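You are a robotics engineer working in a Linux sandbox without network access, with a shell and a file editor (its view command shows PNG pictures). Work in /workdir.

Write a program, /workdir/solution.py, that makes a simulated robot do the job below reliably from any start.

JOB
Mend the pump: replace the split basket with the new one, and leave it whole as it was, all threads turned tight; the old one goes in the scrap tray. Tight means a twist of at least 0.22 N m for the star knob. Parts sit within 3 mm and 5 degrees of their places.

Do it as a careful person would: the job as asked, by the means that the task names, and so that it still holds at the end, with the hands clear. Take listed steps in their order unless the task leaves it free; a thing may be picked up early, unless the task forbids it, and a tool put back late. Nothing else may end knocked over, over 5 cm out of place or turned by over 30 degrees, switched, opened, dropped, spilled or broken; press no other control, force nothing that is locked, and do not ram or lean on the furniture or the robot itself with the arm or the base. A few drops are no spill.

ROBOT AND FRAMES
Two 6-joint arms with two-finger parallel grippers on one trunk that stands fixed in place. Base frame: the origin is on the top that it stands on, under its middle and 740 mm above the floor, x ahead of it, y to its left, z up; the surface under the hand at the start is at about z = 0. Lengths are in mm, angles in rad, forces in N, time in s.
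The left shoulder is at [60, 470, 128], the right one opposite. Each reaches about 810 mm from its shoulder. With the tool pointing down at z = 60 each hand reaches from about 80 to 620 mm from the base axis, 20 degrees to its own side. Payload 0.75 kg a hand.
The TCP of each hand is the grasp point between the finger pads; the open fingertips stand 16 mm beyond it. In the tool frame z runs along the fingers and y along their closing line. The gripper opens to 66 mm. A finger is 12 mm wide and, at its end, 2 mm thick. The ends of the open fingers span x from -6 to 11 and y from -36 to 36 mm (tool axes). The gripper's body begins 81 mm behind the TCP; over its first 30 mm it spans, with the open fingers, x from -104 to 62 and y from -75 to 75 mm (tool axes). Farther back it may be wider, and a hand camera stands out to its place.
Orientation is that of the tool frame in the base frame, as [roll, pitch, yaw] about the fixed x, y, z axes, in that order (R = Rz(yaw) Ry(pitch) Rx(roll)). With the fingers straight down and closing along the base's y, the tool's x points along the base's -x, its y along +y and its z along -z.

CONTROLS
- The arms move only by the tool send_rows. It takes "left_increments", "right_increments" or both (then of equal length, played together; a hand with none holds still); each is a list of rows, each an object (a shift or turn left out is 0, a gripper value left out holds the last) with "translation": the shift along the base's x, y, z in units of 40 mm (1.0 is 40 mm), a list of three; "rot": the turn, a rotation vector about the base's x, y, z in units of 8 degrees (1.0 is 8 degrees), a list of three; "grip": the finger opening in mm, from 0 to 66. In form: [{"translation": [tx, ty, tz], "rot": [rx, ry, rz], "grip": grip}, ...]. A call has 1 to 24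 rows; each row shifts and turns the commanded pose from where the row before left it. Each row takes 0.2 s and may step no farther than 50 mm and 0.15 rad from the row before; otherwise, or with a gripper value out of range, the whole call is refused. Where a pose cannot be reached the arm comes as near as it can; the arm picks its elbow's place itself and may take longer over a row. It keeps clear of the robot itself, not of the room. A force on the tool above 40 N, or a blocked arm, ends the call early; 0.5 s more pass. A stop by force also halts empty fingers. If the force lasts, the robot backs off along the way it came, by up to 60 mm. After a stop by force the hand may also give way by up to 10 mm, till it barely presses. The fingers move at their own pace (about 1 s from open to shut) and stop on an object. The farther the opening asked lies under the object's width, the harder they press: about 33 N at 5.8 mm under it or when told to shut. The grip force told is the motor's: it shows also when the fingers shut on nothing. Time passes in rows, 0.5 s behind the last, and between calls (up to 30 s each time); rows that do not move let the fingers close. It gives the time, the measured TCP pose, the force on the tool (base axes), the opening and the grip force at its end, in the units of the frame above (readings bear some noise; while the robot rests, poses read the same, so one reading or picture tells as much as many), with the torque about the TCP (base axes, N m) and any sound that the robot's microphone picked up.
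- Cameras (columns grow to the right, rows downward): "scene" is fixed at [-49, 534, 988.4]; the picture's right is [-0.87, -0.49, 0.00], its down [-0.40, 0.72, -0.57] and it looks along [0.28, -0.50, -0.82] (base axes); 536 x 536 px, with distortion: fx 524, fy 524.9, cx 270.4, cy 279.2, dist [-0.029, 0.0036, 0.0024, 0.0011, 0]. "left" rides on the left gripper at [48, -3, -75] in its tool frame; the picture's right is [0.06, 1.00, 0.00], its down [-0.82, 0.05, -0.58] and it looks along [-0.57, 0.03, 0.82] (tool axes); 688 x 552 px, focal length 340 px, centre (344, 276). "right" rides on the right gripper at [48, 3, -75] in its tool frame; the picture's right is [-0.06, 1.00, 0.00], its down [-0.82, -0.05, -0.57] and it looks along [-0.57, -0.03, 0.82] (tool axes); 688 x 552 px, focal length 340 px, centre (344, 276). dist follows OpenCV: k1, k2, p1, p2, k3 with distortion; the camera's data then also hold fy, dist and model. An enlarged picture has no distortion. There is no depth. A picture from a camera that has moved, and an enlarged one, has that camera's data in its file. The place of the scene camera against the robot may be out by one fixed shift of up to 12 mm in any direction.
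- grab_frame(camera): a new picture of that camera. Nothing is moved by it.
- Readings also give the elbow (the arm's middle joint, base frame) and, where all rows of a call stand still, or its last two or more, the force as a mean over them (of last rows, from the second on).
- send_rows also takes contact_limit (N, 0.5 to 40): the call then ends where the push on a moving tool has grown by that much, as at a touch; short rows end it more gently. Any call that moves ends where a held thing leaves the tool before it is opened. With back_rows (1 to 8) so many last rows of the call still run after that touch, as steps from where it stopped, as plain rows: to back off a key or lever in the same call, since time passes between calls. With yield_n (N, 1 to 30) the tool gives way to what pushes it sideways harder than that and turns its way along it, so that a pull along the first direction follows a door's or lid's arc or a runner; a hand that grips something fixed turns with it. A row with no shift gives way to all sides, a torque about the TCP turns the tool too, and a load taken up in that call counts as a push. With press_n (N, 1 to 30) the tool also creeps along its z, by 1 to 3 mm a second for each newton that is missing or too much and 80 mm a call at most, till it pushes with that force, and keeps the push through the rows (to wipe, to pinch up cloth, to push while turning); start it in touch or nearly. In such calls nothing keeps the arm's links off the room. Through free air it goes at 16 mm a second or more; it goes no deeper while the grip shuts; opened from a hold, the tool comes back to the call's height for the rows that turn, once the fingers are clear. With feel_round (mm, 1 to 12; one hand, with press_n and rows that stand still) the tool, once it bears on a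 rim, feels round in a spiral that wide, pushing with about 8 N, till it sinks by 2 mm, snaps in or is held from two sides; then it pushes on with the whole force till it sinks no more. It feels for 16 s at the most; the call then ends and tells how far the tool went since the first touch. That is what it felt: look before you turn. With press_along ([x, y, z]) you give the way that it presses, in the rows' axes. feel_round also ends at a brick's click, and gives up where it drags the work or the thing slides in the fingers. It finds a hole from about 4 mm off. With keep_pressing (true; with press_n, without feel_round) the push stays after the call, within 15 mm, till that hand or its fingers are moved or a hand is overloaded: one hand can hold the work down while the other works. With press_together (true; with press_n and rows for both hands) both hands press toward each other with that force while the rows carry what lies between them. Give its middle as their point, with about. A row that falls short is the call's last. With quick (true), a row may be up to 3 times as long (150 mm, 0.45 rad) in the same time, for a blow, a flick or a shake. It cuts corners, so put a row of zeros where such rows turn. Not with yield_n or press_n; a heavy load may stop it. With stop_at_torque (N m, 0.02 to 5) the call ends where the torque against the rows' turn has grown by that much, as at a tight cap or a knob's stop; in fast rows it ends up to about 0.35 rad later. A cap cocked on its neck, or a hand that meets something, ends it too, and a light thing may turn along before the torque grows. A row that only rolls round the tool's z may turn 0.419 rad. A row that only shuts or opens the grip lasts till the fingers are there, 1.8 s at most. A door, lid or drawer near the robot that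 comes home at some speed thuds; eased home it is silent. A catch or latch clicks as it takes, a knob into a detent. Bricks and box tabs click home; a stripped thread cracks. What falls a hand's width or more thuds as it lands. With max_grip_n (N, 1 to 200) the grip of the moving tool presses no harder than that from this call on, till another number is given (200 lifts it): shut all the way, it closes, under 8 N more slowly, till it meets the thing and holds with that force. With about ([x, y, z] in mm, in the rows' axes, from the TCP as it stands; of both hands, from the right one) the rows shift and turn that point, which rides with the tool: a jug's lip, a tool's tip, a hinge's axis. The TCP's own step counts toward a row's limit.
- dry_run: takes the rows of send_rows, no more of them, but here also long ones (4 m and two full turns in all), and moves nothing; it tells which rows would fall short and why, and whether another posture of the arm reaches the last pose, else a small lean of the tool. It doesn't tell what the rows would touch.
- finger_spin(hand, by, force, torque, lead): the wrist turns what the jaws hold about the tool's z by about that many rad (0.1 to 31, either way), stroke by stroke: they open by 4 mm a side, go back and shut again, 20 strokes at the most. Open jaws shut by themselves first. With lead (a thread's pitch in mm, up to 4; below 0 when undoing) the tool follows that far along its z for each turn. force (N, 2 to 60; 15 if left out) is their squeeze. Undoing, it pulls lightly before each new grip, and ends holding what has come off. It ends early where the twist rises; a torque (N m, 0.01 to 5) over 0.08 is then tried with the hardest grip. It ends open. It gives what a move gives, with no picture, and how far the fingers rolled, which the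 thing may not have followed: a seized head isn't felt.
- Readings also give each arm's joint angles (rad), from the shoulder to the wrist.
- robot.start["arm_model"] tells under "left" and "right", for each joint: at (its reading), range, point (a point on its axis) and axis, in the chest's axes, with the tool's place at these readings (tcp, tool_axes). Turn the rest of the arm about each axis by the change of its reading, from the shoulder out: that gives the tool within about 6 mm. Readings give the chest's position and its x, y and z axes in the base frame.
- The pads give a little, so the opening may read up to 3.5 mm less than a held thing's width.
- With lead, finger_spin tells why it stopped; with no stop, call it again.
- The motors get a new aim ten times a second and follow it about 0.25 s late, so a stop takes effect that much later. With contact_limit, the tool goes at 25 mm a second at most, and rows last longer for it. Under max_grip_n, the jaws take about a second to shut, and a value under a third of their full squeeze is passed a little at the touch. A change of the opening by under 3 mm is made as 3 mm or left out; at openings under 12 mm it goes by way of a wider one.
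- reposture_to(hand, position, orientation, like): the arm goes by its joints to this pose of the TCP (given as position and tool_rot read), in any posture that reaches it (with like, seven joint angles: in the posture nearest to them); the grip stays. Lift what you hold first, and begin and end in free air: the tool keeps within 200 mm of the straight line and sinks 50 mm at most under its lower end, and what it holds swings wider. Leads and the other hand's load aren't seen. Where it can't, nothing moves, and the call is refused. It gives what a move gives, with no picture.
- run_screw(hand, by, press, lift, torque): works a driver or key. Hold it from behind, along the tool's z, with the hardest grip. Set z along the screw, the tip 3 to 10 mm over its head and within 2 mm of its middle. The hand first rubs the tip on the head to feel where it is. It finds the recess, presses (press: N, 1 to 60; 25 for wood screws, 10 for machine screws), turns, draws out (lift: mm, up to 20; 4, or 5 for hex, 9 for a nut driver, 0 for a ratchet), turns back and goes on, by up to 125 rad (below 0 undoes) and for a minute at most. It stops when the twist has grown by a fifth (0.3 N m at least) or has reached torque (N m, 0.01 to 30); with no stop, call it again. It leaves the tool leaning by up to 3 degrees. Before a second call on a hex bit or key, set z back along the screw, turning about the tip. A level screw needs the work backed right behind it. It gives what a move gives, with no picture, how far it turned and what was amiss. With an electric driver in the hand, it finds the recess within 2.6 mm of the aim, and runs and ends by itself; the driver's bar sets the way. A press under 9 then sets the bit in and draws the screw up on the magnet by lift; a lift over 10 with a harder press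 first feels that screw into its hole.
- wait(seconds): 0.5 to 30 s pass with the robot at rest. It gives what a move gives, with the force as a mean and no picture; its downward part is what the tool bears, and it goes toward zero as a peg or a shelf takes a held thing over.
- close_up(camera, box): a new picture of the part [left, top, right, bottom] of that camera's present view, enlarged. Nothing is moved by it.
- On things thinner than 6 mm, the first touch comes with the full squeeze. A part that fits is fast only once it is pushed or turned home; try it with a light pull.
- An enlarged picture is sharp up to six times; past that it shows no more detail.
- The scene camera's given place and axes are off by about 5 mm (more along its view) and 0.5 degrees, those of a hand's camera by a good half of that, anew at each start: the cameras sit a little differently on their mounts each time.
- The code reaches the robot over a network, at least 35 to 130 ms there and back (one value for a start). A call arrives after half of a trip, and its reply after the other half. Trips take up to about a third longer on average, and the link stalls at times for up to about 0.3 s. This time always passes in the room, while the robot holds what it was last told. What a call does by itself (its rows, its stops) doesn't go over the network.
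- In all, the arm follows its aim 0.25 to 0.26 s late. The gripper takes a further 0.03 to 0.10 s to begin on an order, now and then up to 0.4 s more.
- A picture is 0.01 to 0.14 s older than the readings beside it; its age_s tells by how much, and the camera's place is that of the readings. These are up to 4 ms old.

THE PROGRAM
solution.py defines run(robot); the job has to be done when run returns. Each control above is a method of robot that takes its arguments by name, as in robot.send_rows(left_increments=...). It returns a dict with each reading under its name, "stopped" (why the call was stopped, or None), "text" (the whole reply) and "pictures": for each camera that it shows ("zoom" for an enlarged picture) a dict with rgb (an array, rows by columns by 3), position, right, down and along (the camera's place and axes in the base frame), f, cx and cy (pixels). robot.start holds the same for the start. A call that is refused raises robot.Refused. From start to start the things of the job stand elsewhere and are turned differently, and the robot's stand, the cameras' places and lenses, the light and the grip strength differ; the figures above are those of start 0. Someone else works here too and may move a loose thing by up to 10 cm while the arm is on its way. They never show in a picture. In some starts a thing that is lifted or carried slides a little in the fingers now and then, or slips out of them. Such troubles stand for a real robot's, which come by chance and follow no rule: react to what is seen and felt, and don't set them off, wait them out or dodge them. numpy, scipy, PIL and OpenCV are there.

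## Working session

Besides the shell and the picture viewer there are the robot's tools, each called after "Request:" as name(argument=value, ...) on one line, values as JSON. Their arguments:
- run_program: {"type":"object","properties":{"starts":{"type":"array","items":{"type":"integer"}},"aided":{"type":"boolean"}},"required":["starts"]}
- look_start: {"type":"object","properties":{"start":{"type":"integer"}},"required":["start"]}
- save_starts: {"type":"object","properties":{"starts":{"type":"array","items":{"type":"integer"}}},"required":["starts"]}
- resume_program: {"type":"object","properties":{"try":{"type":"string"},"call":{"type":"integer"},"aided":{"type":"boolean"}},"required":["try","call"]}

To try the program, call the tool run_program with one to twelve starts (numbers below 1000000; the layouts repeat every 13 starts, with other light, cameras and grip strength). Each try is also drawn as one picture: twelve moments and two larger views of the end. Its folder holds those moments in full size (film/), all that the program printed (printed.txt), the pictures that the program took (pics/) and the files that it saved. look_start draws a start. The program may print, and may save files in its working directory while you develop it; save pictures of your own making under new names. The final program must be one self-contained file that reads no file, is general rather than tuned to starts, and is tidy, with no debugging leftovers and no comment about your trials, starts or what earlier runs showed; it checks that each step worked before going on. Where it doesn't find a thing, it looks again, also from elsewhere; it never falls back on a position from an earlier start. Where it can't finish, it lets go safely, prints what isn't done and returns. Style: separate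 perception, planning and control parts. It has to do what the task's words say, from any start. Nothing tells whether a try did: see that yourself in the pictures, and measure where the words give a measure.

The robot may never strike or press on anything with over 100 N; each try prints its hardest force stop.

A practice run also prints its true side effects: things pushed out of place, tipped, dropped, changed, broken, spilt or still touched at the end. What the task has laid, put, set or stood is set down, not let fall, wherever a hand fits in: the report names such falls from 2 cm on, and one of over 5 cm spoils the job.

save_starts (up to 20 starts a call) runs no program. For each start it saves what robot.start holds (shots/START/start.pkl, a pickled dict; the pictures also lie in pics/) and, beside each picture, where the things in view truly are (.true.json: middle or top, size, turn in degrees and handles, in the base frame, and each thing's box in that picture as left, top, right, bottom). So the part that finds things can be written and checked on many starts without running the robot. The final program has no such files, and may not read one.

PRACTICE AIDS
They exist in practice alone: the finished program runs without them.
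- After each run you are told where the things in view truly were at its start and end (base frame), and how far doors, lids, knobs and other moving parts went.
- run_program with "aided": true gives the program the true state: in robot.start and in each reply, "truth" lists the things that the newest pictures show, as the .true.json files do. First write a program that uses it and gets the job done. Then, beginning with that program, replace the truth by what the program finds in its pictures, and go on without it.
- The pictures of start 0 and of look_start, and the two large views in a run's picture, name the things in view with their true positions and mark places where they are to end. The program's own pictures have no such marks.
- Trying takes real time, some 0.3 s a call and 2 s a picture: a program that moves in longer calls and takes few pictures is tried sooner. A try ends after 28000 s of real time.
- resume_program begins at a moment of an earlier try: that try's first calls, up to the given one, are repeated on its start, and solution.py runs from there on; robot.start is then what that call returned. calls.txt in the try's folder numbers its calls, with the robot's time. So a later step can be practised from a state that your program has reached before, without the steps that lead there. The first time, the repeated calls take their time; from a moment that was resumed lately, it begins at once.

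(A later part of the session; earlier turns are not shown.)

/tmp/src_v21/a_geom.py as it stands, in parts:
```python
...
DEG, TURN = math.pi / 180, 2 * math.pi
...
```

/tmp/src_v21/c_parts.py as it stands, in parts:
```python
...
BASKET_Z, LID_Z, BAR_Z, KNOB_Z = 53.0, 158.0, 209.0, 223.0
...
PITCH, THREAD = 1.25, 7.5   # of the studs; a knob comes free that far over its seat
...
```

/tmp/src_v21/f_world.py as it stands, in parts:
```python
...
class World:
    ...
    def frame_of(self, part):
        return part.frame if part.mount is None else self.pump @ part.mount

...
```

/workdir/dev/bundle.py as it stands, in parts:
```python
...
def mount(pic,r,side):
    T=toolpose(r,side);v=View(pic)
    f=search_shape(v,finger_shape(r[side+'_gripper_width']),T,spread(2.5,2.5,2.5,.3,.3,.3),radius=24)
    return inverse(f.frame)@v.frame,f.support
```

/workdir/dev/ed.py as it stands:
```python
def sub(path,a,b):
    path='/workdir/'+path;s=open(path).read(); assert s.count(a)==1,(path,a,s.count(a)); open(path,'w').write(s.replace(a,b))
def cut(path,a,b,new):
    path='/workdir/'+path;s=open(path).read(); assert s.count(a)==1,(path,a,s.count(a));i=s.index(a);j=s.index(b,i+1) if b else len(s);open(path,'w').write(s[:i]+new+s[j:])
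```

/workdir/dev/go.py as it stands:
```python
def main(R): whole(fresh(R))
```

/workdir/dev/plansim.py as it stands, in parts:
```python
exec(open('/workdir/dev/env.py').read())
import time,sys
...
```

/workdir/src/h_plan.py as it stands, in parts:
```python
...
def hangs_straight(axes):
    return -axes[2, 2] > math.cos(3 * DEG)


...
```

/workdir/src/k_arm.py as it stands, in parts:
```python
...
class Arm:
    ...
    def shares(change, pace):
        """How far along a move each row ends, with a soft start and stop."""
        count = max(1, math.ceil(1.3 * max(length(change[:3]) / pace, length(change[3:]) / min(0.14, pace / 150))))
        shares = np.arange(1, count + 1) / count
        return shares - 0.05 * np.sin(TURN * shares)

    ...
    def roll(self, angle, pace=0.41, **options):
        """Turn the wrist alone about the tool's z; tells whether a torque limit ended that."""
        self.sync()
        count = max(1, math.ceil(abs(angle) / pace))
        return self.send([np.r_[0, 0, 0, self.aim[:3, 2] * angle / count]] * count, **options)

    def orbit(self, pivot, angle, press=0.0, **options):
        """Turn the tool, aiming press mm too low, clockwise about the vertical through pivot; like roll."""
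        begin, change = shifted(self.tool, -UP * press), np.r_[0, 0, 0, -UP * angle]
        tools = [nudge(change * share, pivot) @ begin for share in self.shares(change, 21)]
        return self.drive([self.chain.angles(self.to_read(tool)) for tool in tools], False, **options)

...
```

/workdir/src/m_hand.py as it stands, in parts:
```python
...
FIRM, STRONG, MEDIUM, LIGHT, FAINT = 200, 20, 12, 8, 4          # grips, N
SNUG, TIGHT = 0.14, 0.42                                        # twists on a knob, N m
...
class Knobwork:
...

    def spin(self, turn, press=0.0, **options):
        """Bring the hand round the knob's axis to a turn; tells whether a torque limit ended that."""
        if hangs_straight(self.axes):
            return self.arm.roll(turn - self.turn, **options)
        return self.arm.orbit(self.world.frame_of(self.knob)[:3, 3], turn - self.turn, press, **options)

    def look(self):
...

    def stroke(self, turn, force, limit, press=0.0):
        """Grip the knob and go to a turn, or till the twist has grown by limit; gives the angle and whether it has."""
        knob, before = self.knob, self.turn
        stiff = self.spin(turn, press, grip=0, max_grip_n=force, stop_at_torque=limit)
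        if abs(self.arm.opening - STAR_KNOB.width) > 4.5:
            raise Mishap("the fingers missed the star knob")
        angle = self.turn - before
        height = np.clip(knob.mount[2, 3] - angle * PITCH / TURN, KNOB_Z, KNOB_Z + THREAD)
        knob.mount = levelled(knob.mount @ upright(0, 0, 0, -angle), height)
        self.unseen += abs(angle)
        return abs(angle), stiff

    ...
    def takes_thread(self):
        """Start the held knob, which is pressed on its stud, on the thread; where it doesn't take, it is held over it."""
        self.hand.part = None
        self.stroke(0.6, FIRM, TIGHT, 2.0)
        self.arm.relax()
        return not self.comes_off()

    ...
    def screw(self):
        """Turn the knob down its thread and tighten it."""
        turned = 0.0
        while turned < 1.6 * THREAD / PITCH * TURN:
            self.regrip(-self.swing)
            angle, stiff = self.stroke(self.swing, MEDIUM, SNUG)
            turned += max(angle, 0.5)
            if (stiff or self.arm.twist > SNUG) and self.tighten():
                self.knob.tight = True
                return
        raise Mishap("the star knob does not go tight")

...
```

```bash
cd /workdir && python - <<'EOF'
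import sys; sys.path.insert(0,'/workdir/dev')
from ed import *
sub('src/m_hand.py','''    def spin(self, turn, press=0.0, **options):
        """Bring the hand round the knob's axis to a turn; tells whether a torque limit ended that."""
        if hangs_straight(self.axes):
            return self.arm.roll(turn - self.turn, **options)
        return self.arm.orbit(self.world.frame_of(self.knob)[:3, 3], turn - self.turn, press, **options)
''','''    def spin(self, turn, pace=0.41, press=0.0, **options):
        """Bring the hand round the knob's axis to a turn; tells whether a torque limit ended that."""
        if hangs_straight(self.axes):
            return self.arm.roll(turn - self.turn, pace, **options)
        return self.arm.orbit(self.world.frame_of(self.knob)[:3, 3], turn - self.turn, pace, press, **options)
''')
sub('src/m_hand.py','''    def stroke(self, turn, force, limit, press=0.0):''','''    def stroke(self, turn, force, limit, pace=0.41, press=0.0):''')
sub('src/m_hand.py','''self.spin(turn, press, grip=0''','''self.spin(turn, pace, press, grip=0''')
sub('src/m_hand.py','''self.stroke(0.6, FIRM, TIGHT, 2.0)''','''self.stroke(0.6, FIRM, TIGHT, 0.2, 2.0)''')
sub('src/m_hand.py','''            angle, stiff = self.stroke(self.swing, MEDIUM, SNUG)
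''','''            left = (self.knob.mount[2, 3] - KNOB_Z) / PITCH * TURN
            angle, stiff = self.stroke(self.swing, MEDIUM, SNUG, 0.41 if left > 2 * self.swing + 0.5 else 0.11)
''')
sub('src/k_arm.py','def orbit(self, pivot, angle, press=0.0, **options):','def orbit(self, pivot, angle, pace, press, **options):')
sub('src/k_arm.py','self.shares(change, 21)','self.shares(change, 150 * pace)')
EOF
./mk.sh dev/go.py
```

```text
(no output)
```

Request:
run_program(starts=[26,27,28,29,30,31,32,33,34,35,36,38], aided=true)

```text
start 26: the program ran to its end; ended at 1744 s after 725 calls; force stops 0; side effects: none; picture: runs/025_start26/film.png
truly, at the start (base frame, mm): pool pump middle [240.0, -79.0, 117.0], turned -102.0 degrees; new basket middle [305.0, -381.0, 64.0], turned -6.0 degrees; strainer lid middle [255.0, -8.0, 184.0], turned -102.0 degrees; clamp bar middle [255.0, -8.0, 216.0], turned -12.0 degrees; star knob middle [173.0, 10.0, 237.0], turned -102.0 degrees; star knob middle [337.0, -25.0, 237.0], turned -102.0 degrees; split basket middle [255.0, -8.0, 117.0], turned -102.0 degrees; scrap tray top [300.0, 235.0, 4.0], turned -90.0 degrees; garden sliding door middle [467.0, 813.0, 394.0], slid to 1250.0 (shut 0.0, open 1250.0); scrap tray middle [300.0, 235.0, 18.0], turned -90.0 degrees; leaflet middle [529.0, 191.0, 133.0], turned -92.0 degrees
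truly, at the end (base frame, mm): pool pump middle [242.0, -81.0, 117.0], turned -104.0 degrees; new basket middle [260.0, -11.0, 117.0], turned 76.0 degrees; strainer lid middle [259.0, -10.0, 184.0], turned -105.0 degrees; clamp bar middle [259.0, -9.0, 216.0], turned -14.0 degrees; star knob middle [178.0, 10.0, 237.0], turned -84.0 degrees; star knob middle [341.0, -30.0, 237.0], turned -87.0 degrees; split basket middle [303.0, 235.0, 68.0], turned -45.0 degrees; scrap tray middle [300.0, 235.0, 18.0], turned -90.0 degrees; leaflet middle [529.0, 191.0, 133.0], turned -92.0 degrees
truly, parts that move: garden sliding door slides from 0 (shut) to 1250 (open) mm: 1250 at the start, 1250 to 1250 on the way, 1250 at the end
real 1864 steps left 0

start 27: the program ran to its end; ended at 1039 s after 574 calls; force stops 0; side effects: none; picture: runs/025_start27/film.png
truly, at the start (base frame, mm): pool pump middle [179.0, 27.0, 117.0], turned -92.0 degrees; new basket middle [367.0, -331.0, 64.0], turned -114.0 degrees; strainer lid middle [183.0, 100.0, 184.0], turned -92.0 degrees; clamp bar middle [183.0, 100.0, 216.0], turned -2.0 degrees; star knob middle [99.0, 103.0, 237.0], turned -92.0 degrees; star knob middle [266.0, 96.0, 237.0], turned -92.0 degrees; split basket middle [183.0, 100.0, 117.0], turned -92.0 degrees; scrap tray top [420.0, -12.0, 4.0], turned 120.0 degrees; scrap tray middle [420.0, -12.0, 18.0], turned 120.0 degrees
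truly, at the end (base frame, mm): pool pump middle [180.0, 27.0, 117.0], turned -93.0 degrees; new basket middle [182.0, 99.0, 117.0], turned -92.0 degrees; strainer lid middle [183.0, 101.0, 184.0], turned -93.0 degrees; clamp bar middle [183.0, 100.0, 216.0], turned -3.0 degrees; star knob middle [99.0, 103.0, 237.0], turned -48.0 degrees; star knob middle [267.0, 96.0, 237.0], turned -15.0 degrees; split basket middle [421.0, -14.0, 68.0], turned -54.0 degrees; scrap tray top [420.0, -12.0, 4.0], turned 120.0 degrees; garden sliding door middle [567.0, 763.0, 394.0], slid to 1250.0 (shut 0.0, open 1250.0)
truly, parts that move: garden sliding door slides from 0 (shut) to 1250 (open) mm: 1250 at the start, 1250 to 1250 on the way, 1250 at the end
real 1034 steps left 0

start 28: the program ran to its end; ended at 1825 s after 704 calls; force stops 0; side effects: none; picture: runs/025_start28/film.png
truly, at the start (base frame, mm): pool pump middle [328.0, -125.0, 117.0], turned -146.0 degrees; new basket middle [264.0, -365.0, 64.0], turned 88.0 degrees; strainer lid middle [388.0, -84.0, 184.0], turned -146.0 degrees; clamp bar middle [388.0, -84.0, 216.0], turned -56.0 degrees; star knob middle [341.0, -14.0, 237.0], turned -146.0 degrees; star knob middle [436.0, -153.0, 237.0], turned -146.0 degrees; split basket middle [388.0, -84.0, 117.0], turned -146.0 degrees; scrap tray top [400.0, 185.0, 4.0], turned -90.0 degrees; garden sliding door middle [567.0, 763.0, 394.0], slid to 1250.0 (shut 0.0, open 1250.0); leaflet middle [612.0, 310.0, 133.0], turned -91.0 degrees; scrap tray middle [400.0, 185.0, 18.0], turned -90.0 degrees
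truly, at the end (base frame, mm): pool pump middle [328.0, -125.0, 117.0], turned -146.0 degrees; new basket middle [389.0, -83.0, 117.0], turned 34.0 degrees; strainer lid middle [388.0, -85.0, 184.0], turned -145.0 degrees; clamp bar middle [388.0, -85.0, 216.0], turned -56.0 degrees; star knob middle [342.0, -14.0, 237.0], turned -104.0 degrees; star knob middle [435.0, -154.0, 237.0], turned -133.0 degrees; split basket middle [402.0, 188.0, 68.0], turned -101.0 degrees; scrap tray top [400.0, 185.0, 4.0], turned -90.0 degrees; garden sliding door middle [567.0, 763.0, 394.0], slid to 1250.0 (shut 0.0, open 1250.0); leaflet middle [612.0, 310.0, 133.0], turned -91.0 degrees
truly, parts that move: garden sliding door slides from 0 (shut) to 1250 (open) mm: 1250 at the start, 1250 to 1250 on the way, 1250 at the end
real 1915 steps left 0

start 29: the program ran to its end; ended at 281 s after 105 calls; force stops 0; side effects: pump knob is still touched; picture: runs/025_start29/film.png
truly, at the start (base frame, mm): pool pump middle [199.0, -110.0, 117.0], turned -98.0 degrees; new basket middle [459.0, -138.0, 64.0], turned 78.0 degrees; strainer lid middle [209.0, -38.0, 184.0], turned -98.0 degrees; clamp bar middle [209.0, -38.0, 216.0], turned -8.0 degrees; star knob middle [126.0, -27.0, 237.0], turned -98.0 degrees; star knob middle [292.0, -49.0, 237.0], turned -98.0 degrees; split basket middle [209.0, -38.0, 117.0], turned -98.0 degrees; scrap tray top [431.0, 130.0, 4.0], turned 73.0 degrees; leaflet middle [644.0, 360.0, 133.0], turned -91.0 degrees
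truly, at the end (base frame, mm): pool pump middle [199.0, -110.0, 117.0], turned -98.0 degrees; new basket middle [459.0, -138.0, 64.0], turned 78.0 degrees; strainer lid middle [209.0, -38.0, 184.0], turned -98.0 degrees; clamp bar middle [209.0, -38.0, 216.0], turned -7.0 degrees; star knob middle [126.0, -27.0, 237.0], turned -98.0 degrees; star knob middle [302.0, -474.0, 333.0], turned -89.0 degrees; split basket middle [209.0, -38.0, 117.0], turned -98.0 degrees; scrap tray top [431.0, 130.0, 4.0], turned 73.0 degrees; leaflet middle [644.0, 360.0, 133.0], turned -91.0 degrees
FAILED the right hand has no clear way
real 392 steps left 10

start 30: the program ran to its end; ended at 1341 s after 605 calls; force stops 0; side effects: none; picture: runs/025_start30/film.png
truly, at the start (base frame, mm): pool pump middle [236.0, -118.0, 117.0], turned -82.0 degrees; new basket middle [340.0, -390.0, 64.0], turned -94.0 degrees; strainer lid middle [226.0, -46.0, 184.0], turned -82.0 degrees; clamp bar middle [226.0, -46.0, 216.0], turned 8.0 degrees; star knob middle [143.0, -57.0, 237.0], turned -82.0 degrees; star knob middle [310.0, -35.0, 237.0], turned -82.0 degrees; split basket middle [226.0, -46.0, 117.0], turned -82.0 degrees; scrap tray top [400.0, 185.0, 4.0], turned -90.0 degrees; garden sliding door middle [567.0, 763.0, 394.0], slid to 1250.0 (shut 0.0, open 1250.0); leaflet middle [617.0, 316.0, 133.0], turned -88.0 degrees; scrap tray middle [400.0, 185.0, 18.0], turned -90.0 degrees
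truly, at the end (base frame, mm): pool pump middle [236.0, -118.0, 117.0], turned -82.0 degrees; new basket middle [226.0, -45.0, 117.0], turned 98.0 degrees; strainer lid middle [226.0, -46.0, 184.0], turned -82.0 degrees; clamp bar middle [226.0, -46.0, 216.0], turned 7.0 degrees; star knob middle [143.0, -57.0, 237.0], turned -101.0 degrees; star knob middle [309.0, -35.0, 237.0], turned -36.0 degrees; split basket middle [401.0, 187.0, 68.0], turned -39.0 degrees; garden sliding door middle [567.0, 763.0, 394.0], slid to 1250.0 (shut 0.0, open 1250.0); leaflet middle [617.0, 316.0, 133.0], turned -88.0 degrees
truly, parts that move: garden sliding door slides from 0 (shut) to 1250 (open) mm: 1250 at the start, 1250 to 1250 on the way, 1250 at the end
real 1430 steps left 0

start 31: the program ran to its end; ended at 1469 s after 688 calls; force stops 0; side effects: none; picture: runs/025_start31/film.png
truly, at the start (base frame, mm): pool pump middle [191.0, -97.0, 117.0], turned -85.0 degrees; new basket middle [431.0, -334.0, 64.0], turned -77.0 degrees; strainer lid middle [184.0, -24.0, 184.0], turned -85.0 degrees; clamp bar middle [184.0, -24.0, 216.0], turned 5.0 degrees; star knob middle [101.0, -32.0, 237.0], turned -85.0 degrees; star knob middle [268.0, -16.0, 237.0], turned -85.0 degrees; split basket middle [184.0, -24.0, 117.0], turned -85.0 degrees; scrap tray top [400.0, 185.0, 4.0], turned -90.0 degrees; garden sliding door middle [567.0, 763.0, 394.0], slid to 1250.0 (shut 0.0, open 1250.0); scrap tray middle [400.0, 185.0, 18.0], turned -90.0 degrees
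truly, at the end (base frame, mm): pool pump middle [186.0, -100.0, 117.0], turned -83.0 degrees; new basket middle [177.0, -26.0, 117.0], turned 97.0 degrees; strainer lid middle [176.0, -27.0, 184.0], turned -82.0 degrees; clamp bar middle [176.0, -28.0, 216.0], turned 7.0 degrees; star knob middle [94.0, -38.0, 237.0], turned -47.0 degrees; star knob middle [260.0, -17.0, 237.0], turned -158.0 degrees; split basket middle [402.0, 187.0, 68.0], turned -40.0 degrees; scrap tray top [400.0, 185.0, 4.0], turned -90.0 degrees
truly, parts that move: garden sliding door slides from 0 (shut) to 1250 (open) mm: 1250 at the start, 1250 to 1250 on the way, 1250 at the end
real 1566 steps left 0

start 32: the program ran to its end; ended at 1476 s after 649 calls; force stops 0; side effects: none; picture: runs/025_start32/film.png
truly, at the start (base frame, mm): pool pump middle [272.0, -103.0, 117.0], turned -85.0 degrees; new basket middle [339.0, -468.0, 64.0], turned -84.0 degrees; strainer lid middle [265.0, -30.0, 184.0], turned -85.0 degrees; clamp bar middle [265.0, -30.0, 216.0], turned 5.0 degrees; star knob middle [182.0, -38.0, 237.0], turned -85.0 degrees; star knob middle [349.0, -22.0, 237.0], turned -85.0 degrees; split basket middle [265.0, -30.0, 117.0], turned -85.0 degrees; scrap tray top [400.0, 185.0, 4.0], turned -90.0 degrees; garden sliding door middle [567.0, 763.0, 394.0], slid to 1250.0 (shut 0.0, open 1250.0); scrap tray middle [400.0, 185.0, 18.0], turned -90.0 degrees
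truly, at the end (base frame, mm): pool pump middle [271.0, -104.0, 117.0], turned -84.0 degrees; new basket middle [263.0, -32.0, 117.0], turned 92.0 degrees; strainer lid middle [263.0, -31.0, 184.0], turned -84.0 degrees; clamp bar middle [263.0, -31.0, 216.0], turned 5.0 degrees; star knob middle [180.0, -40.0, 237.0], turned -30.0 degrees; star knob middle [347.0, -23.0, 237.0], turned 3.0 degrees; split basket middle [398.0, 183.0, 68.0], turned -39.0 degrees
truly, parts that move: garden sliding door slides from 0 (shut) to 1250 (open) mm: 1250 at the start, 1250 to 1250 on the way, 1250 at the end
real 1589 steps left 0

start 33: the program ran to its end; ended at 1421 s after 618 calls; force stops 0; side effects: none; picture: runs/025_start33/film.png
truly, at the start (base frame, mm): pool pump middle [278.0, -112.0, 117.0], turned -39.0 degrees; new basket middle [382.0, -446.0, 64.0], turned 80.0 degrees; strainer lid middle [222.0, -66.0, 184.0], turned -39.0 degrees; clamp bar middle [222.0, -66.0, 216.0], turned 51.0 degrees; star knob middle [168.0, -131.0, 237.0], turned -39.0 degrees; star knob middle [275.0, -1.0, 237.0], turned -39.0 degrees; split basket middle [222.0, -66.0, 117.0], turned -39.0 degrees; scrap tray top [400.0, 185.0, 4.0], turned -90.0 degrees; garden sliding door middle [567.0, 763.0, 394.0], slid to 1250.0 (shut 0.0, open 1250.0); scrap tray middle [400.0, 185.0, 18.0], turned -90.0 degrees
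truly, at the end (base frame, mm): pool pump middle [277.0, -113.0, 117.0], turned -39.0 degrees; new basket middle [221.0, -68.0, 117.0], turned -44.0 degrees; strainer lid middle [220.0, -67.0, 184.0], turned -39.0 degrees; clamp bar middle [220.0, -67.0, 216.0], turned 51.0 degrees; star knob middle [168.0, -133.0, 237.0], turned -161.0 degrees; star knob middle [273.0, -2.0, 237.0], turned 2.0 degrees; split basket middle [399.0, 184.0, 68.0], turned -9.0 degrees; garden sliding door middle [567.0, 763.0, 394.0], slid to 1250.0 (shut 0.0, open 1250.0)
truly, parts that move: garden sliding door slides from 0 (shut) to 1250 (open) mm: 1250 at the start, 1250 to 1250 on the way, 1250 at the end
real 1525 steps left 0

start 34: the program ran to its end; ended at 635 s after 200 calls; force stops 0; side effects: pump knob is still touched; picture: runs/025_start34/film.png
truly, at the start (base frame, mm): pool pump middle [261.0, -70.0, 117.0], turned -90.0 degrees; new basket middle [76.0, -212.0, 64.0], turned 17.0 degrees; strainer lid middle [261.0, 3.0, 184.0], turned -90.0 degrees; clamp bar middle [261.0, 3.0, 216.0], turned 0.0 degrees; star knob middle [177.0, 3.0, 237.0], turned -90.0 degrees; star knob middle [345.0, 3.0, 237.0], turned -90.0 degrees; split basket middle [261.0, 3.0, 117.0], turned -90.0 degrees; scrap tray top [250.0, 235.0, 4.0], turned -90.0 degrees; leaflet middle [463.0, 339.0, 133.0], turned -87.0 degrees; garden sliding door middle [417.0, 813.0, 394.0], slid to 1250.0 (shut 0.0, open 1250.0); scrap tray middle [250.0, 235.0, 18.0], turned -90.0 degrees
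truly, at the end (base frame, mm): pool pump middle [261.0, -70.0, 117.0], turned -90.0 degrees; new basket middle [76.0, -212.0, 64.0], turned 17.0 degrees; strainer lid middle [261.0, 3.0, 184.0], turned -90.0 degrees; clamp bar middle [261.0, 3.0, 216.0], turned 0.0 degrees; star knob middle [296.0, 465.0, 337.0], turned 13.0 degrees; star knob middle [491.0, 11.0, 15.0], turned 40.0 degrees; split basket middle [261.0, 3.0, 117.0], turned -90.0 degrees; scrap tray top [250.0, 235.0, 4.0], turned -90.0 degrees; leaflet middle [463.0, 339.0, 133.0], turned -87.0 degrees; garden sliding door middle [417.0, 813.0, 394.0], slid to 1250.0 (shut 0.0, open 1250.0); scrap tray middle [250.0, 235.0, 18.0], turned -90.0 degrees
truly, parts that move: garden sliding door slides from 0 (shut) to 1250 (open) mm: 1250 at the start, 1250 to 1250 on the way, 1250 at the end
FAILED the left hand has no clear way
real 789 steps left 9

start 35: the program ran to its end; ended at 972 s after 523 calls; force stops 0; side effects: none; picture: runs/025_start35/film.png
truly, at the start (base frame, mm): pool pump middle [186.0, 13.0, 117.0], turned -88.0 degrees; new basket middle [383.0, -212.0, 64.0], turned -4.0 degrees; strainer lid middle [184.0, 86.0, 184.0], turned -88.0 degrees; clamp bar middle [184.0, 86.0, 216.0], turned 2.0 degrees; star knob middle [100.0, 83.0, 237.0], turned -88.0 degrees; star knob middle [268.0, 88.0, 237.0], turned -88.0 degrees; split basket middle [184.0, 86.0, 117.0], turned -88.0 degrees; scrap tray top [400.0, 285.0, 4.0], turned -90.0 degrees; scrap tray middle [400.0, 285.0, 18.0], turned -90.0 degrees
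truly, at the end (base frame, mm): pool pump middle [186.0, 13.0, 117.0], turned -89.0 degrees; new basket middle [185.0, 86.0, 117.0], turned -89.0 degrees; strainer lid middle [184.0, 86.0, 184.0], turned -89.0 degrees; clamp bar middle [184.0, 87.0, 216.0], turned 1.0 degrees; star knob middle [100.0, 85.0, 237.0], turned -88.0 degrees; star knob middle [268.0, 88.0, 237.0], turned -66.0 degrees; split basket middle [400.0, 286.0, 68.0], turned -28.0 degrees; scrap tray middle [400.0, 285.0, 18.0], turned -90.0 degrees
truly, parts that move: garden sliding door slides from 0 (shut) to 1250 (open) mm: 1250 at the start, 1250 to 1250 on the way, 1250 at the end
real 997 steps left 0

start 36: the program ran to its end; ended at 1199 s after 584 calls; force stops 0; side effects: none; picture: runs/025_start36/film.png
truly, at the start (base frame, mm): pool pump middle [237.0, -148.0, 117.0], turned -63.0 degrees; new basket middle [296.0, -483.0, 64.0], turned -90.0 degrees; strainer lid middle [204.0, -83.0, 184.0], turned -63.0 degrees; clamp bar middle [204.0, -83.0, 216.0], turned 27.0 degrees; star knob middle [129.0, -121.0, 237.0], turned -63.0 degrees; star knob middle [280.0, -46.0, 237.0], turned -63.0 degrees; split basket middle [204.0, -83.0, 117.0], turned -63.0 degrees; scrap tray top [400.0, 185.0, 4.0], turned -90.0 degrees; garden sliding door middle [567.0, 763.0, 394.0], slid to 1250.0 (shut 0.0, open 1250.0); scrap tray middle [400.0, 185.0, 18.0], turned -90.0 degrees; leaflet middle [624.0, 262.0, 133.0], turned -86.0 degrees
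truly, at the end (base frame, mm): pool pump middle [235.0, -150.0, 117.0], turned -63.0 degrees; new basket middle [201.0, -84.0, 117.0], turned 118.0 degrees; strainer lid middle [203.0, -85.0, 184.0], turned -63.0 degrees; clamp bar middle [201.0, -84.0, 216.0], turned 27.0 degrees; star knob middle [127.0, -124.0, 237.0], turned -1.0 degrees; star knob middle [276.0, -46.0, 237.0], turned -83.0 degrees; split basket middle [400.0, 185.0, 68.0], turned -41.0 degrees; scrap tray middle [400.0, 185.0, 18.0], turned -90.0 degrees
truly, parts that move: garden sliding door slides from 0 (shut) to 1250 (open) mm: 1250 at the start, 1250 to 1250 on the way, 1250 at the end
real 1254 steps left 0

start 38: the program ran to its end; ended at 990 s after 548 calls; force stops 0; side effects: none; picture: runs/025_start38/film.png
truly, at the start (base frame, mm): pool pump middle [179.0, 60.0, 117.0], turned -83.0 degrees; new basket middle [376.0, -27.0, 64.0], turned 12.0 degrees; strainer lid middle [170.0, 132.0, 184.0], turned -83.0 degrees; clamp bar middle [170.0, 132.0, 216.0], turned 7.0 degrees; star knob middle [87.0, 122.0, 237.0], turned -83.0 degrees; star knob middle [253.0, 142.0, 237.0], turned -83.0 degrees; split basket middle [170.0, 132.0, 117.0], turned -83.0 degrees; scrap tray top [400.0, 285.0, 4.0], turned -90.0 degrees; scrap tray middle [400.0, 285.0, 18.0], turned -90.0 degrees
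truly, at the end (base frame, mm): pool pump middle [178.0, 60.0, 117.0], turned -83.0 degrees; new basket middle [170.0, 132.0, 117.0], turned 97.0 degrees; strainer lid middle [169.0, 133.0, 184.0], turned -83.0 degrees; clamp bar middle [169.0, 133.0, 216.0], turned 6.0 degrees; star knob middle [86.0, 123.0, 237.0], turned -92.0 degrees; star knob middle [253.0, 143.0, 237.0], turned -71.0 degrees; split basket middle [401.0, 285.0, 68.0], turned -28.0 degrees; scrap tray top [400.0, 285.0, 4.0], turned -90.0 degrees; scrap tray middle [400.0, 285.0, 18.0], turned -90.0 degrees; leaflet middle [650.0, 365.0, 133.0], turned -85.0 degrees
truly, parts that move: garden sliding door slides from 0 (shut) to 1250 (open) mm: 1250 at the start, 1250 to 1250 on the way, 1250 at the end
real 1019 steps left 0
```

```bash
cd /workdir; ls; wc -l src/*.py; cat ev.sh; ls runs | tail -20
```

```text
bak
dev
ev.sh
last.sh
mk.sh
pics
runs
shots
solution.py
src
start0
tools
    90 src/a_geom.py
   150 src/b_shape.py
    76 src/c_parts.py
   210 src/d_view.py
    34 src/e_hand.py
   125 src/e_scan.py
    53 src/f_error.py
    55 src/f_world.py
    89 src/g_kin.py
   310 src/h_plan.py
   286 src/k_arm.py
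   382 src/m_hand.py
   158 src/n_scout.py
   140 src/z_main.py
  2158 total
#!/bin/sh
grep -E "=====|!!|WATCH|FOLLOWED|REPLY|FAILED|TRACK|plan |seated|Traceback|Error" /workdir/runs/$1/notes.txt | grep -v "torque grew" | uniq | cut -c1-${2:-200}
020_start2
020_start8
021_start15
021_start21
021_start24
022_start21
023_start21
024_start21
025_start26
025_start27
025_start28
025_start29
025_start30
025_start31
025_start32
025_start33
025_start34
025_start35
025_start36
025_start38
```

```bash
cd /workdir; ./ev.sh 025_start29 | tail -60; ./ev.sh 025_start34 | tail -60
```

```text
   1    WATCH star knob [126. -27. 237.] -> [292. -49. 237.] -98.0 0
  36  ===== star knob table t 67.6 real 101
  37    plan right tilt 2 cost 20 None
  39    plan right tilt 2 cost 20 None
  67        WATCH star knob [292. -49. 237.] -> [292. -49. 244.] -108.0 0
  76        WATCH star knob [292. -49. 244.] -> [292. -50. 274.] -28.0 0
  79     !! Mishap travel the right hand has no clear way
  81     !! Mishap travel the right hand has no clear way
  83     !! Mishap travel the right hand has no clear way
  85     !! Mishap travel the right hand has no clear way
  87     !! Mishap travel the right hand has no clear way
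  89     !! Mishap travel the right hand has no clear way
  91     !! Mishap travel the right hand has no clear way
  93     !! Mishap travel the right hand has no clear way
  95     !! Mishap travel the right hand has no clear way
  97     !! Mishap travel the right hand has no clear way
  97   !! Failure bring the right hand has no clear way
  97  FAILED Failure('the right hand has no clear way')
  99    !! Mishap travel the right hand has no clear way
 101    !! Mishap travel the right hand has no clear way
 103    !! Mishap travel the right hand has no clear way
   1    WATCH star knob [177.   3. 237.] -> [345.   3. 237.] -90.0 0
  34  ===== star knob table t 59.5 real 90
  35    plan left tilt 22 cost 46 None
  37    plan left tilt 24 cost 49 None
  95        WATCH star knob [345.   3. 237.] -> [345.   3. 244.] -88.0 0
 106        WATCH star knob [345.   3. 244.] -> [345.   4. 250.] -88.0 0
 115        WATCH star knob [345.   4. 250.] -> [346.   2. 271.] 31.0 0
 131      WATCH star knob [345.   3. 237.] -> [491.  11.  15.] 40.0 0
 132  ===== star knob table t 394.6 real 461
 133    plan left tilt 2 cost 13 None
 136    plan left tilt 2 cost 13 None
 162        WATCH star knob [177.   3. 237.] -> [177.   3. 244.] -104.0 0
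 171        WATCH star knob [177.   3. 244.] -> [177.   4. 272.] -63.0 2
 174     !! Mishap travel the left hand has no clear way
 176     !! Mishap travel the left hand has no clear way
 178     !! Mishap travel the left hand has no clear way
 180     !! Mishap travel the left hand has no clear way
 182     !! Mishap travel the left hand has no clear way
 184     !! Mishap travel the left hand has no clear way
 186     !! Mishap travel the left hand has no clear way
 188     !! Mishap travel the left hand has no clear way
 190     !! Mishap travel the left hand has no clear way
 192     !! Mishap travel the left hand has no clear way
 192   !! Failure bring the left hand has no clear way
 192  FAILED Failure('the left hand has no clear way')
 194    !! Mishap travel the left hand has no clear way
 196    !! Mishap travel the left hand has no clear way
 198    !! Mishap travel the left hand has no clear way
```

```bash
cd /workdir; cat src/a_geom.py src/b_shape.py src/c_parts.py
```

```text
import math
from collections import namedtuple
from contextlib import suppress
from dataclasses import dataclass, field

import cv2
import numpy as np
from scipy.sparse.csgraph import dijkstra
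from scipy.spatial.transform import Rotation

# =============================================================================
# Geometry.  Poses are 4 x 4 matrices; lengths are in mm, angles in rad.
# =============================================================================

DEG, TURN = math.pi / 180, 2 * math.pi
UP = np.array([0.0, 0.0, 1.0])


def rotation(vector):
    return Rotation.from_rotvec(vector).as_matrix()


def rotation_vector(matrix):
    return Rotation.from_matrix(matrix).as_rotvec()


def pose(position=(0, 0, 0), axes=None):
    result = np.eye(4)
    result[:3, 3] = position
    if axes is not None:
        result[:3, :3] = axes
    return result


def upright(x, y, z=0.0, yaw=0.0):
    return pose((x, y, z), rotation(UP * yaw))


def levelled(frame, z):
    """The upright frame at height z over or under frame."""
    return upright(frame[0, 3], frame[1, 3], z, yaw_of(frame))


def inverse(frame):
    return pose(-frame[:3, :3].T @ frame[:3, 3], frame[:3, :3].T)


def transform(frame, points):
    return np.asarray(points, float) @ frame[:3, :3].T + frame[:3, 3]


def shifted(frame, shift):
    return pose(frame[:3, 3] + shift, frame[:3, :3])


def nudge(change, pivot):
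    """The motion that turns by change[3:] about pivot and then shifts by change[:3]."""
    turn = rotation(change[3:])
    return pose(pivot + change[:3] - turn @ pivot, turn)


def difference(goal, frame):
    """Shift and rotation vector that take frame to goal."""
    return np.r_[goal[:3, 3] - frame[:3, 3], rotation_vector(goal[:3, :3] @ frame[:3, :3].T)]


def yaw_of(frame):
    return math.atan2(frame[1, 0], frame[0, 0])


def lean_of(frame):
    return math.acos(min(1.0, frame[2, 2]))


def bearing(vector):
    return math.atan2(vector[1], vector[0])


def wrap(angle, period=TURN):
    return (angle + period / 2) % period - period / 2


def length(vector):
    return float(np.linalg.norm(vector))


def spread(*deviations):
    """Covariance of a pose from its deviations: three in mm, three in degrees."""
    return np.diag((np.array(deviations, float) * [1, 1, 1, DEG, DEG, DEG]) ** 2)



# =============================================================================
# Perception: shapes made of edges and solids
# =============================================================================

ANY, BRIGHT, RED, YELLOW, DARK = range(5)   # how a face differs from what lies past its edge

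Cylinder = namedtuple("Cylinder", "x y radius bottom top bore cue")
Box = namedtuple("Box", "low high frame")


@dataclass
class Shape:
    """Edges to look for, and upright solids that hide things and are kept clear of.

    An edge point is a row: position (3), tangent (3), direction off its face (3), cue.
    """
    edges: np.ndarray = field(default_factory=lambda: np.zeros((0, 10)))
    cylinders: list = field(default_factory=list)
    boxes: list = field(default_factory=list)

    def __add__(self, other):
        return Shape(np.vstack([self.edges, other.edges]), self.cylinders + other.cylinders, self.boxes + other.boxes)

    def placed(self, frame):
        """The shape moved to an upright frame."""
        edges = self.edges.copy()
        edges[:, :9] = (edges[:, :9].reshape(-1, 3) @ frame[:3, :3].T).reshape(-1, 9)
        edges[:, :3] += frame[:3, 3]
        cylinders = []
        for c in self.cylinders:
            x, y, z = transform(frame, (c.x, c.y, 0))
            cylinders.append(c._replace(x=x, y=y, bottom=c.bottom + z, top=c.top + z))
        return Shape(edges, cylinders, [b._replace(frame=frame @ b.frame) for b in self.boxes])

    def edges_from(self, eye):
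        """All edge points, with the outlines of the cylinders that have a cue, as seen from eye."""
        rows = [self.edges]
        for c in self.cylinders:
            distance = math.hypot(eye[0] - c.x, eye[1] - c.y)
            if c.cue is None or distance < 2 * c.radius:
                continue
            for side in (-1, 1):
                angle = math.atan2(eye[1] - c.y, eye[0] - c.x) + side * math.acos(c.radius / distance)
                out = np.array([math.cos(angle), math.sin(angle), 0.0])
                foot = np.array([c.x, c.y, 0.0]) + c.radius * out
                rows.append(line(foot + UP * c.bottom, foot + UP * c.top, out, c.cue, 2.5).edges)
        return np.vstack(rows)

    def hides(self, eye, points, slack=0.8):
        """Which points lie behind the solids, seen from eye (all in the shape's frame)."""
        hidden = np.zeros(len(points), bool)

        def slab(start, ray, low, high):
            ray = np.where(np.abs(ray) < 1e-9, 1e-9, ray)
            a, b = (low + slack - start) / ray, (high - slack - start) / ray
            return np.minimum(a, b), np.maximum(a, b)

        ray = eye - points
        for c in self.cylinders:
            offset = points[:, :2] - (c.x, c.y)
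            a = (ray[:, :2] ** 2).sum(1) + 1e-9
            b = (offset * ray[:, :2]).sum(1)

            def within(radius):
                root = np.sqrt(np.maximum(b * b - a * ((offset ** 2).sum(1) - radius ** 2), 0))
                return (-b - root) / a, (-b + root) / a

            (low, high), (near, far) = slab(points[:, 2], ray[:, 2], c.bottom, c.top), within(c.radius - slack)
            enter, leave = np.maximum(np.maximum(low, near), 0), np.minimum(np.minimum(high, far), 1)
            blocked = enter < leave
            if c.bore:
                near, far = within(c.bore + slack)
                blocked &= (enter < near) | (far < leave)
            hidden |= blocked
        for low, high, frame in self.boxes:
            enter, leave = slab(transform(inverse(frame), points), ray @ frame[:3, :3], low, high)
            hidden |= np.maximum(enter.max(1), 0) < np.minimum(leave.min(1), 1)
        return hidden

    def gap(self, points):
        """Distances from points to the nearest solid, below 0 inside one."""
        def distance(beyond):
            return np.linalg.norm(np.maximum(beyond, 0), axis=-1) + np.minimum(beyond.max(-1), 0)

        gaps = np.full(points.shape[:-1], 1e4)
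        for c in self.cylinders:
            gaps = np.minimum(gaps, distance(np.stack([
                np.hypot(points[..., 0] - c.x, points[..., 1] - c.y) - c.radius,
                np.maximum(c.bottom - points[..., 2], points[..., 2] - c.top)], -1)))
        for low, high, frame in self.boxes:
            local = transform(inverse(frame), points)
            gaps = np.minimum(gaps, distance(np.maximum(low - local, local - high)))
        return gaps

    def skin(self, step=22.0):
        """Points on the surfaces of the solids."""
        def marks(low, high):
            return np.linspace(low, high, math.ceil((high - low) / step) + 1)

        points = []
        for c in self.cylinders:
            levels = [(c.radius, z) for z in marks(c.bottom, c.top)] + [(r, c.bottom) for r in marks(0, c.radius)[:-1]]
            points += [(c.x + r * math.cos(a), c.y + r * math.sin(a), z) for r, z in levels
                       for a in np.linspace(0, TURN, max(1, math.ceil(TURN * r / step)), endpoint=False)]
        for low, high, frame in self.boxes:
            grid = np.stack(np.meshgrid(*map(marks, low, high)), -1).reshape(-1, 3)
            points += list(transform(frame, grid[((grid == low) | (grid == high)).any(1)]))
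        return np.array(points)


def curve(points, tangents, outs, cue):
    rows = np.zeros((len(points), 10))
    rows[:, :3], rows[:, 3:6], rows[:, 6:9], rows[:, 9] = points, tangents, outs, cue
    return Shape(rows)


def line(start, end, out, cue, step=4.0):
    start, end = np.array(start, float), np.array(end, float)
    count = max(2, round(length(end - start) / step))
    share = (np.arange(count)[:, None] + 0.5) / count
    return curve(start + share * (end - start), (end - start) / length(end - start), out, cue)


def ring(radius, z, cue, count, centre=(0, 0), hole=False):
    """A level circle: the outer edge of a face, or with hole its inner edge."""
    angle = (np.arange(count) + 0.5) * TURN / count
    out = np.c_[np.cos(angle), np.sin(angle), np.zeros(count)]
    return curve(radius * out + (*centre, z), np.cross(UP, out), -out if hole else out, cue)


def rectangle(half_x, half_y, z, cue, step=4.0, corner=0.0):
    shape = Shape()
    for s in (-1, 1):
        shape += line((s * half_x, corner - half_y, z), (s * half_x, half_y - corner, z), (s, 0, 0), cue, step)
        shape += line((corner - half_x, s * half_y, z), (half_x - corner, s * half_y, z), (0, s, 0), cue, step)
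    return shape


def cylinder(radius, bottom, top, centre=(0, 0), cue=None, bore=0.0):
    return Shape(cylinders=[Cylinder(*centre, radius, bottom, top, bore, cue)])


def box(low, high):
    return Shape(boxes=[Box(np.array(low, float), np.array(high, float), np.eye(4))])


def joined(shapes):
    return sum(shapes, Shape())


# =============================================================================
# Perception: the parts.  Each frame lies in the middle of the part's underside;
# the pump's lies on the table under the strainer pot, x toward the motor.
# =============================================================================

STUD_Y, STUD_TOP, RIM_Z = 84.0, 233.6, 165.0
BASKET_Z, LID_Z, BAR_Z, KNOB_Z = 53.0, 158.0, 209.0, 223.0
TRAY_FLOOR, TRAY_RIM = 4.0, 35.0
PITCH, THREAD = 1.25, 7.5   # of the studs; a knob comes free that far over its seat


def star(z, cue):
    def outline(a):
        return (18.43 + 1.52 * np.cos(6 * a))[:, None] * np.c_[np.cos(a), np.sin(a), np.zeros(len(a))]
    angle = (np.arange(60) + 0.5) * math.pi / 30
    tangent = outline(angle + 1e-3) - outline(angle - 1e-3)
    tangent /= np.linalg.norm(tangent, axis=1)[:, None]
    return curve(outline(angle) + UP * z, tangent, np.cross(tangent, UP), cue)


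def stud(y):
    return (cylinder(6.5, 170, 208.7, (0, y), ANY) + ring(6.5, 208.7, ANY, 12, (0, y))
            + cylinder(4, 208.7, STUD_TOP - 1, (0, y), ANY) + ring(3.1, STUD_TOP, ANY, 10, (0, y)))


KNOB = star(26.9, ANY) + star(15.1, RED) + cylinder(18, 14, 27.5) + cylinder(10.7, 0, 13, cue=RED)
BAR = (rectangle(100, 13, 14, ANY, 5) + box((-100, -13, 0), (100, 13, 14))
       + joined(ring(4.8, 14, ANY, 12, (s * STUD_Y, 0), hole=True) for s in (-1, 1)))
LID = (ring(65.9, 13.4, ANY, 72) + ring(47.9, 13.4, ANY, 48) + cylinder(66, 6, 13.4) + cylinder(52, 0, 6)
       + cylinder(42, 13, 29) + cylinder(17.6, 32, 51, cue=ANY) + ring(17.6, 51, ANY, 24))
BASKET = (ring(51, 100, ANY, 60) + ring(39.7, 100, BRIGHT, 48, hole=True) + rectangle(19.7, 4.6, 126, ANY, 3, 2)
          + joined(line((s * 22, t * 4.1, 99.5), (s * 38, t * 4.1, 99.5), (0, t, 0), BRIGHT, 2.5)
                   for s in (-1, 1) for t in (-1, 1))
          + box((-20, -4.6, 97), (20, 4.6, 126)) + cylinder(51, 96, 99.5) + cylinder(41, 0, 96))
TRAY = (rectangle(80, 80, TRAY_RIM, YELLOW, 7, 10) + rectangle(74.5, 74.5, 1, YELLOW, 7, 10)
        + box((-74.5, -74.5, 0), (74.5, 74.5, 25)) + box((-79, -79, 25), (79, 79, TRAY_RIM)))
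PUMP = (ring(27, 174.4, BRIGHT, 36, (97.9, 0)) + ring(16.7, 174.4, BRIGHT, 24, (97.9, 0), hole=True)
        + stud(STUD_Y) + stud(-STUD_Y) + cylinder(27, 140, 174, (97.9, 0))
        + cylinder(67, 0, RIM_Z, bore=54) + box((-12, 66, 145), (12, 96, RIM_Z)) + box((-12, -96, 145), (12, -66, RIM_Z))
        + box((-90, -28, 60), (-60, 28, 135)) + box((60, -72, 0), (130, 72, 150)) + box((130, -62, 0), (236, 62, 160)))
OPEN_POT = ring(67, RIM_Z, ANY, 72)


@dataclass(frozen=True, eq=False)
class Kind:
    """What a loose part looks like and how it is held."""
    shape: Shape
    period: float          # the turn after which it looks the same; 0 for a round one
    handle: float = 0.0    # the height on it at which the pads take it
    depth: float = 0.0     # the tool's z there
    width: float = 0.0     # the opening that the fingers read on it
    flat: bool = False     # whether it can only be taken across its y
    weight: float = 0.5    # N
    entry: float = 0.0     # how far over its place on the pump its close fit begins
    play: float = 0.0      # how far it may be off sideways there


STAR_KNOB = Kind(KNOB, TURN / 6, handle=21, depth=5, width=38.5, weight=0.2, entry=3.1, play=1.0)
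CLAMP_BAR = Kind(BAR, math.pi, handle=8.5, depth=11, width=25.6, flat=True, weight=2.0, entry=24.6, play=1.0)
STRAINER_LID = Kind(LID, 0.0, handle=43.5, depth=8, width=35, weight=1.5, entry=7.0, play=1.5)
STRAINER_BASKET = Kind(BASKET, math.pi, handle=115, depth=5, width=8.5, flat=True, entry=16.0, play=2.0)
SCRAP_TRAY = Kind(TRAY, TURN / 4)


@dataclass(eq=False)
class Part:
    name: str
    kind: Kind
    seat: np.ndarray = None     # where it belongs, in the pump's frame
    mount: np.ndarray = None    # where it is in the pump's frame, while it is on the pump
    frame: np.ndarray = None    # where it stands, while it is neither on the pump nor held
    berth: np.ndarray = None    # the place on the table that is kept for it
    trail: np.ndarray = None    # the point at which it was last known to be
    tight: bool = False         # whether it has been tightened, for a knob
```

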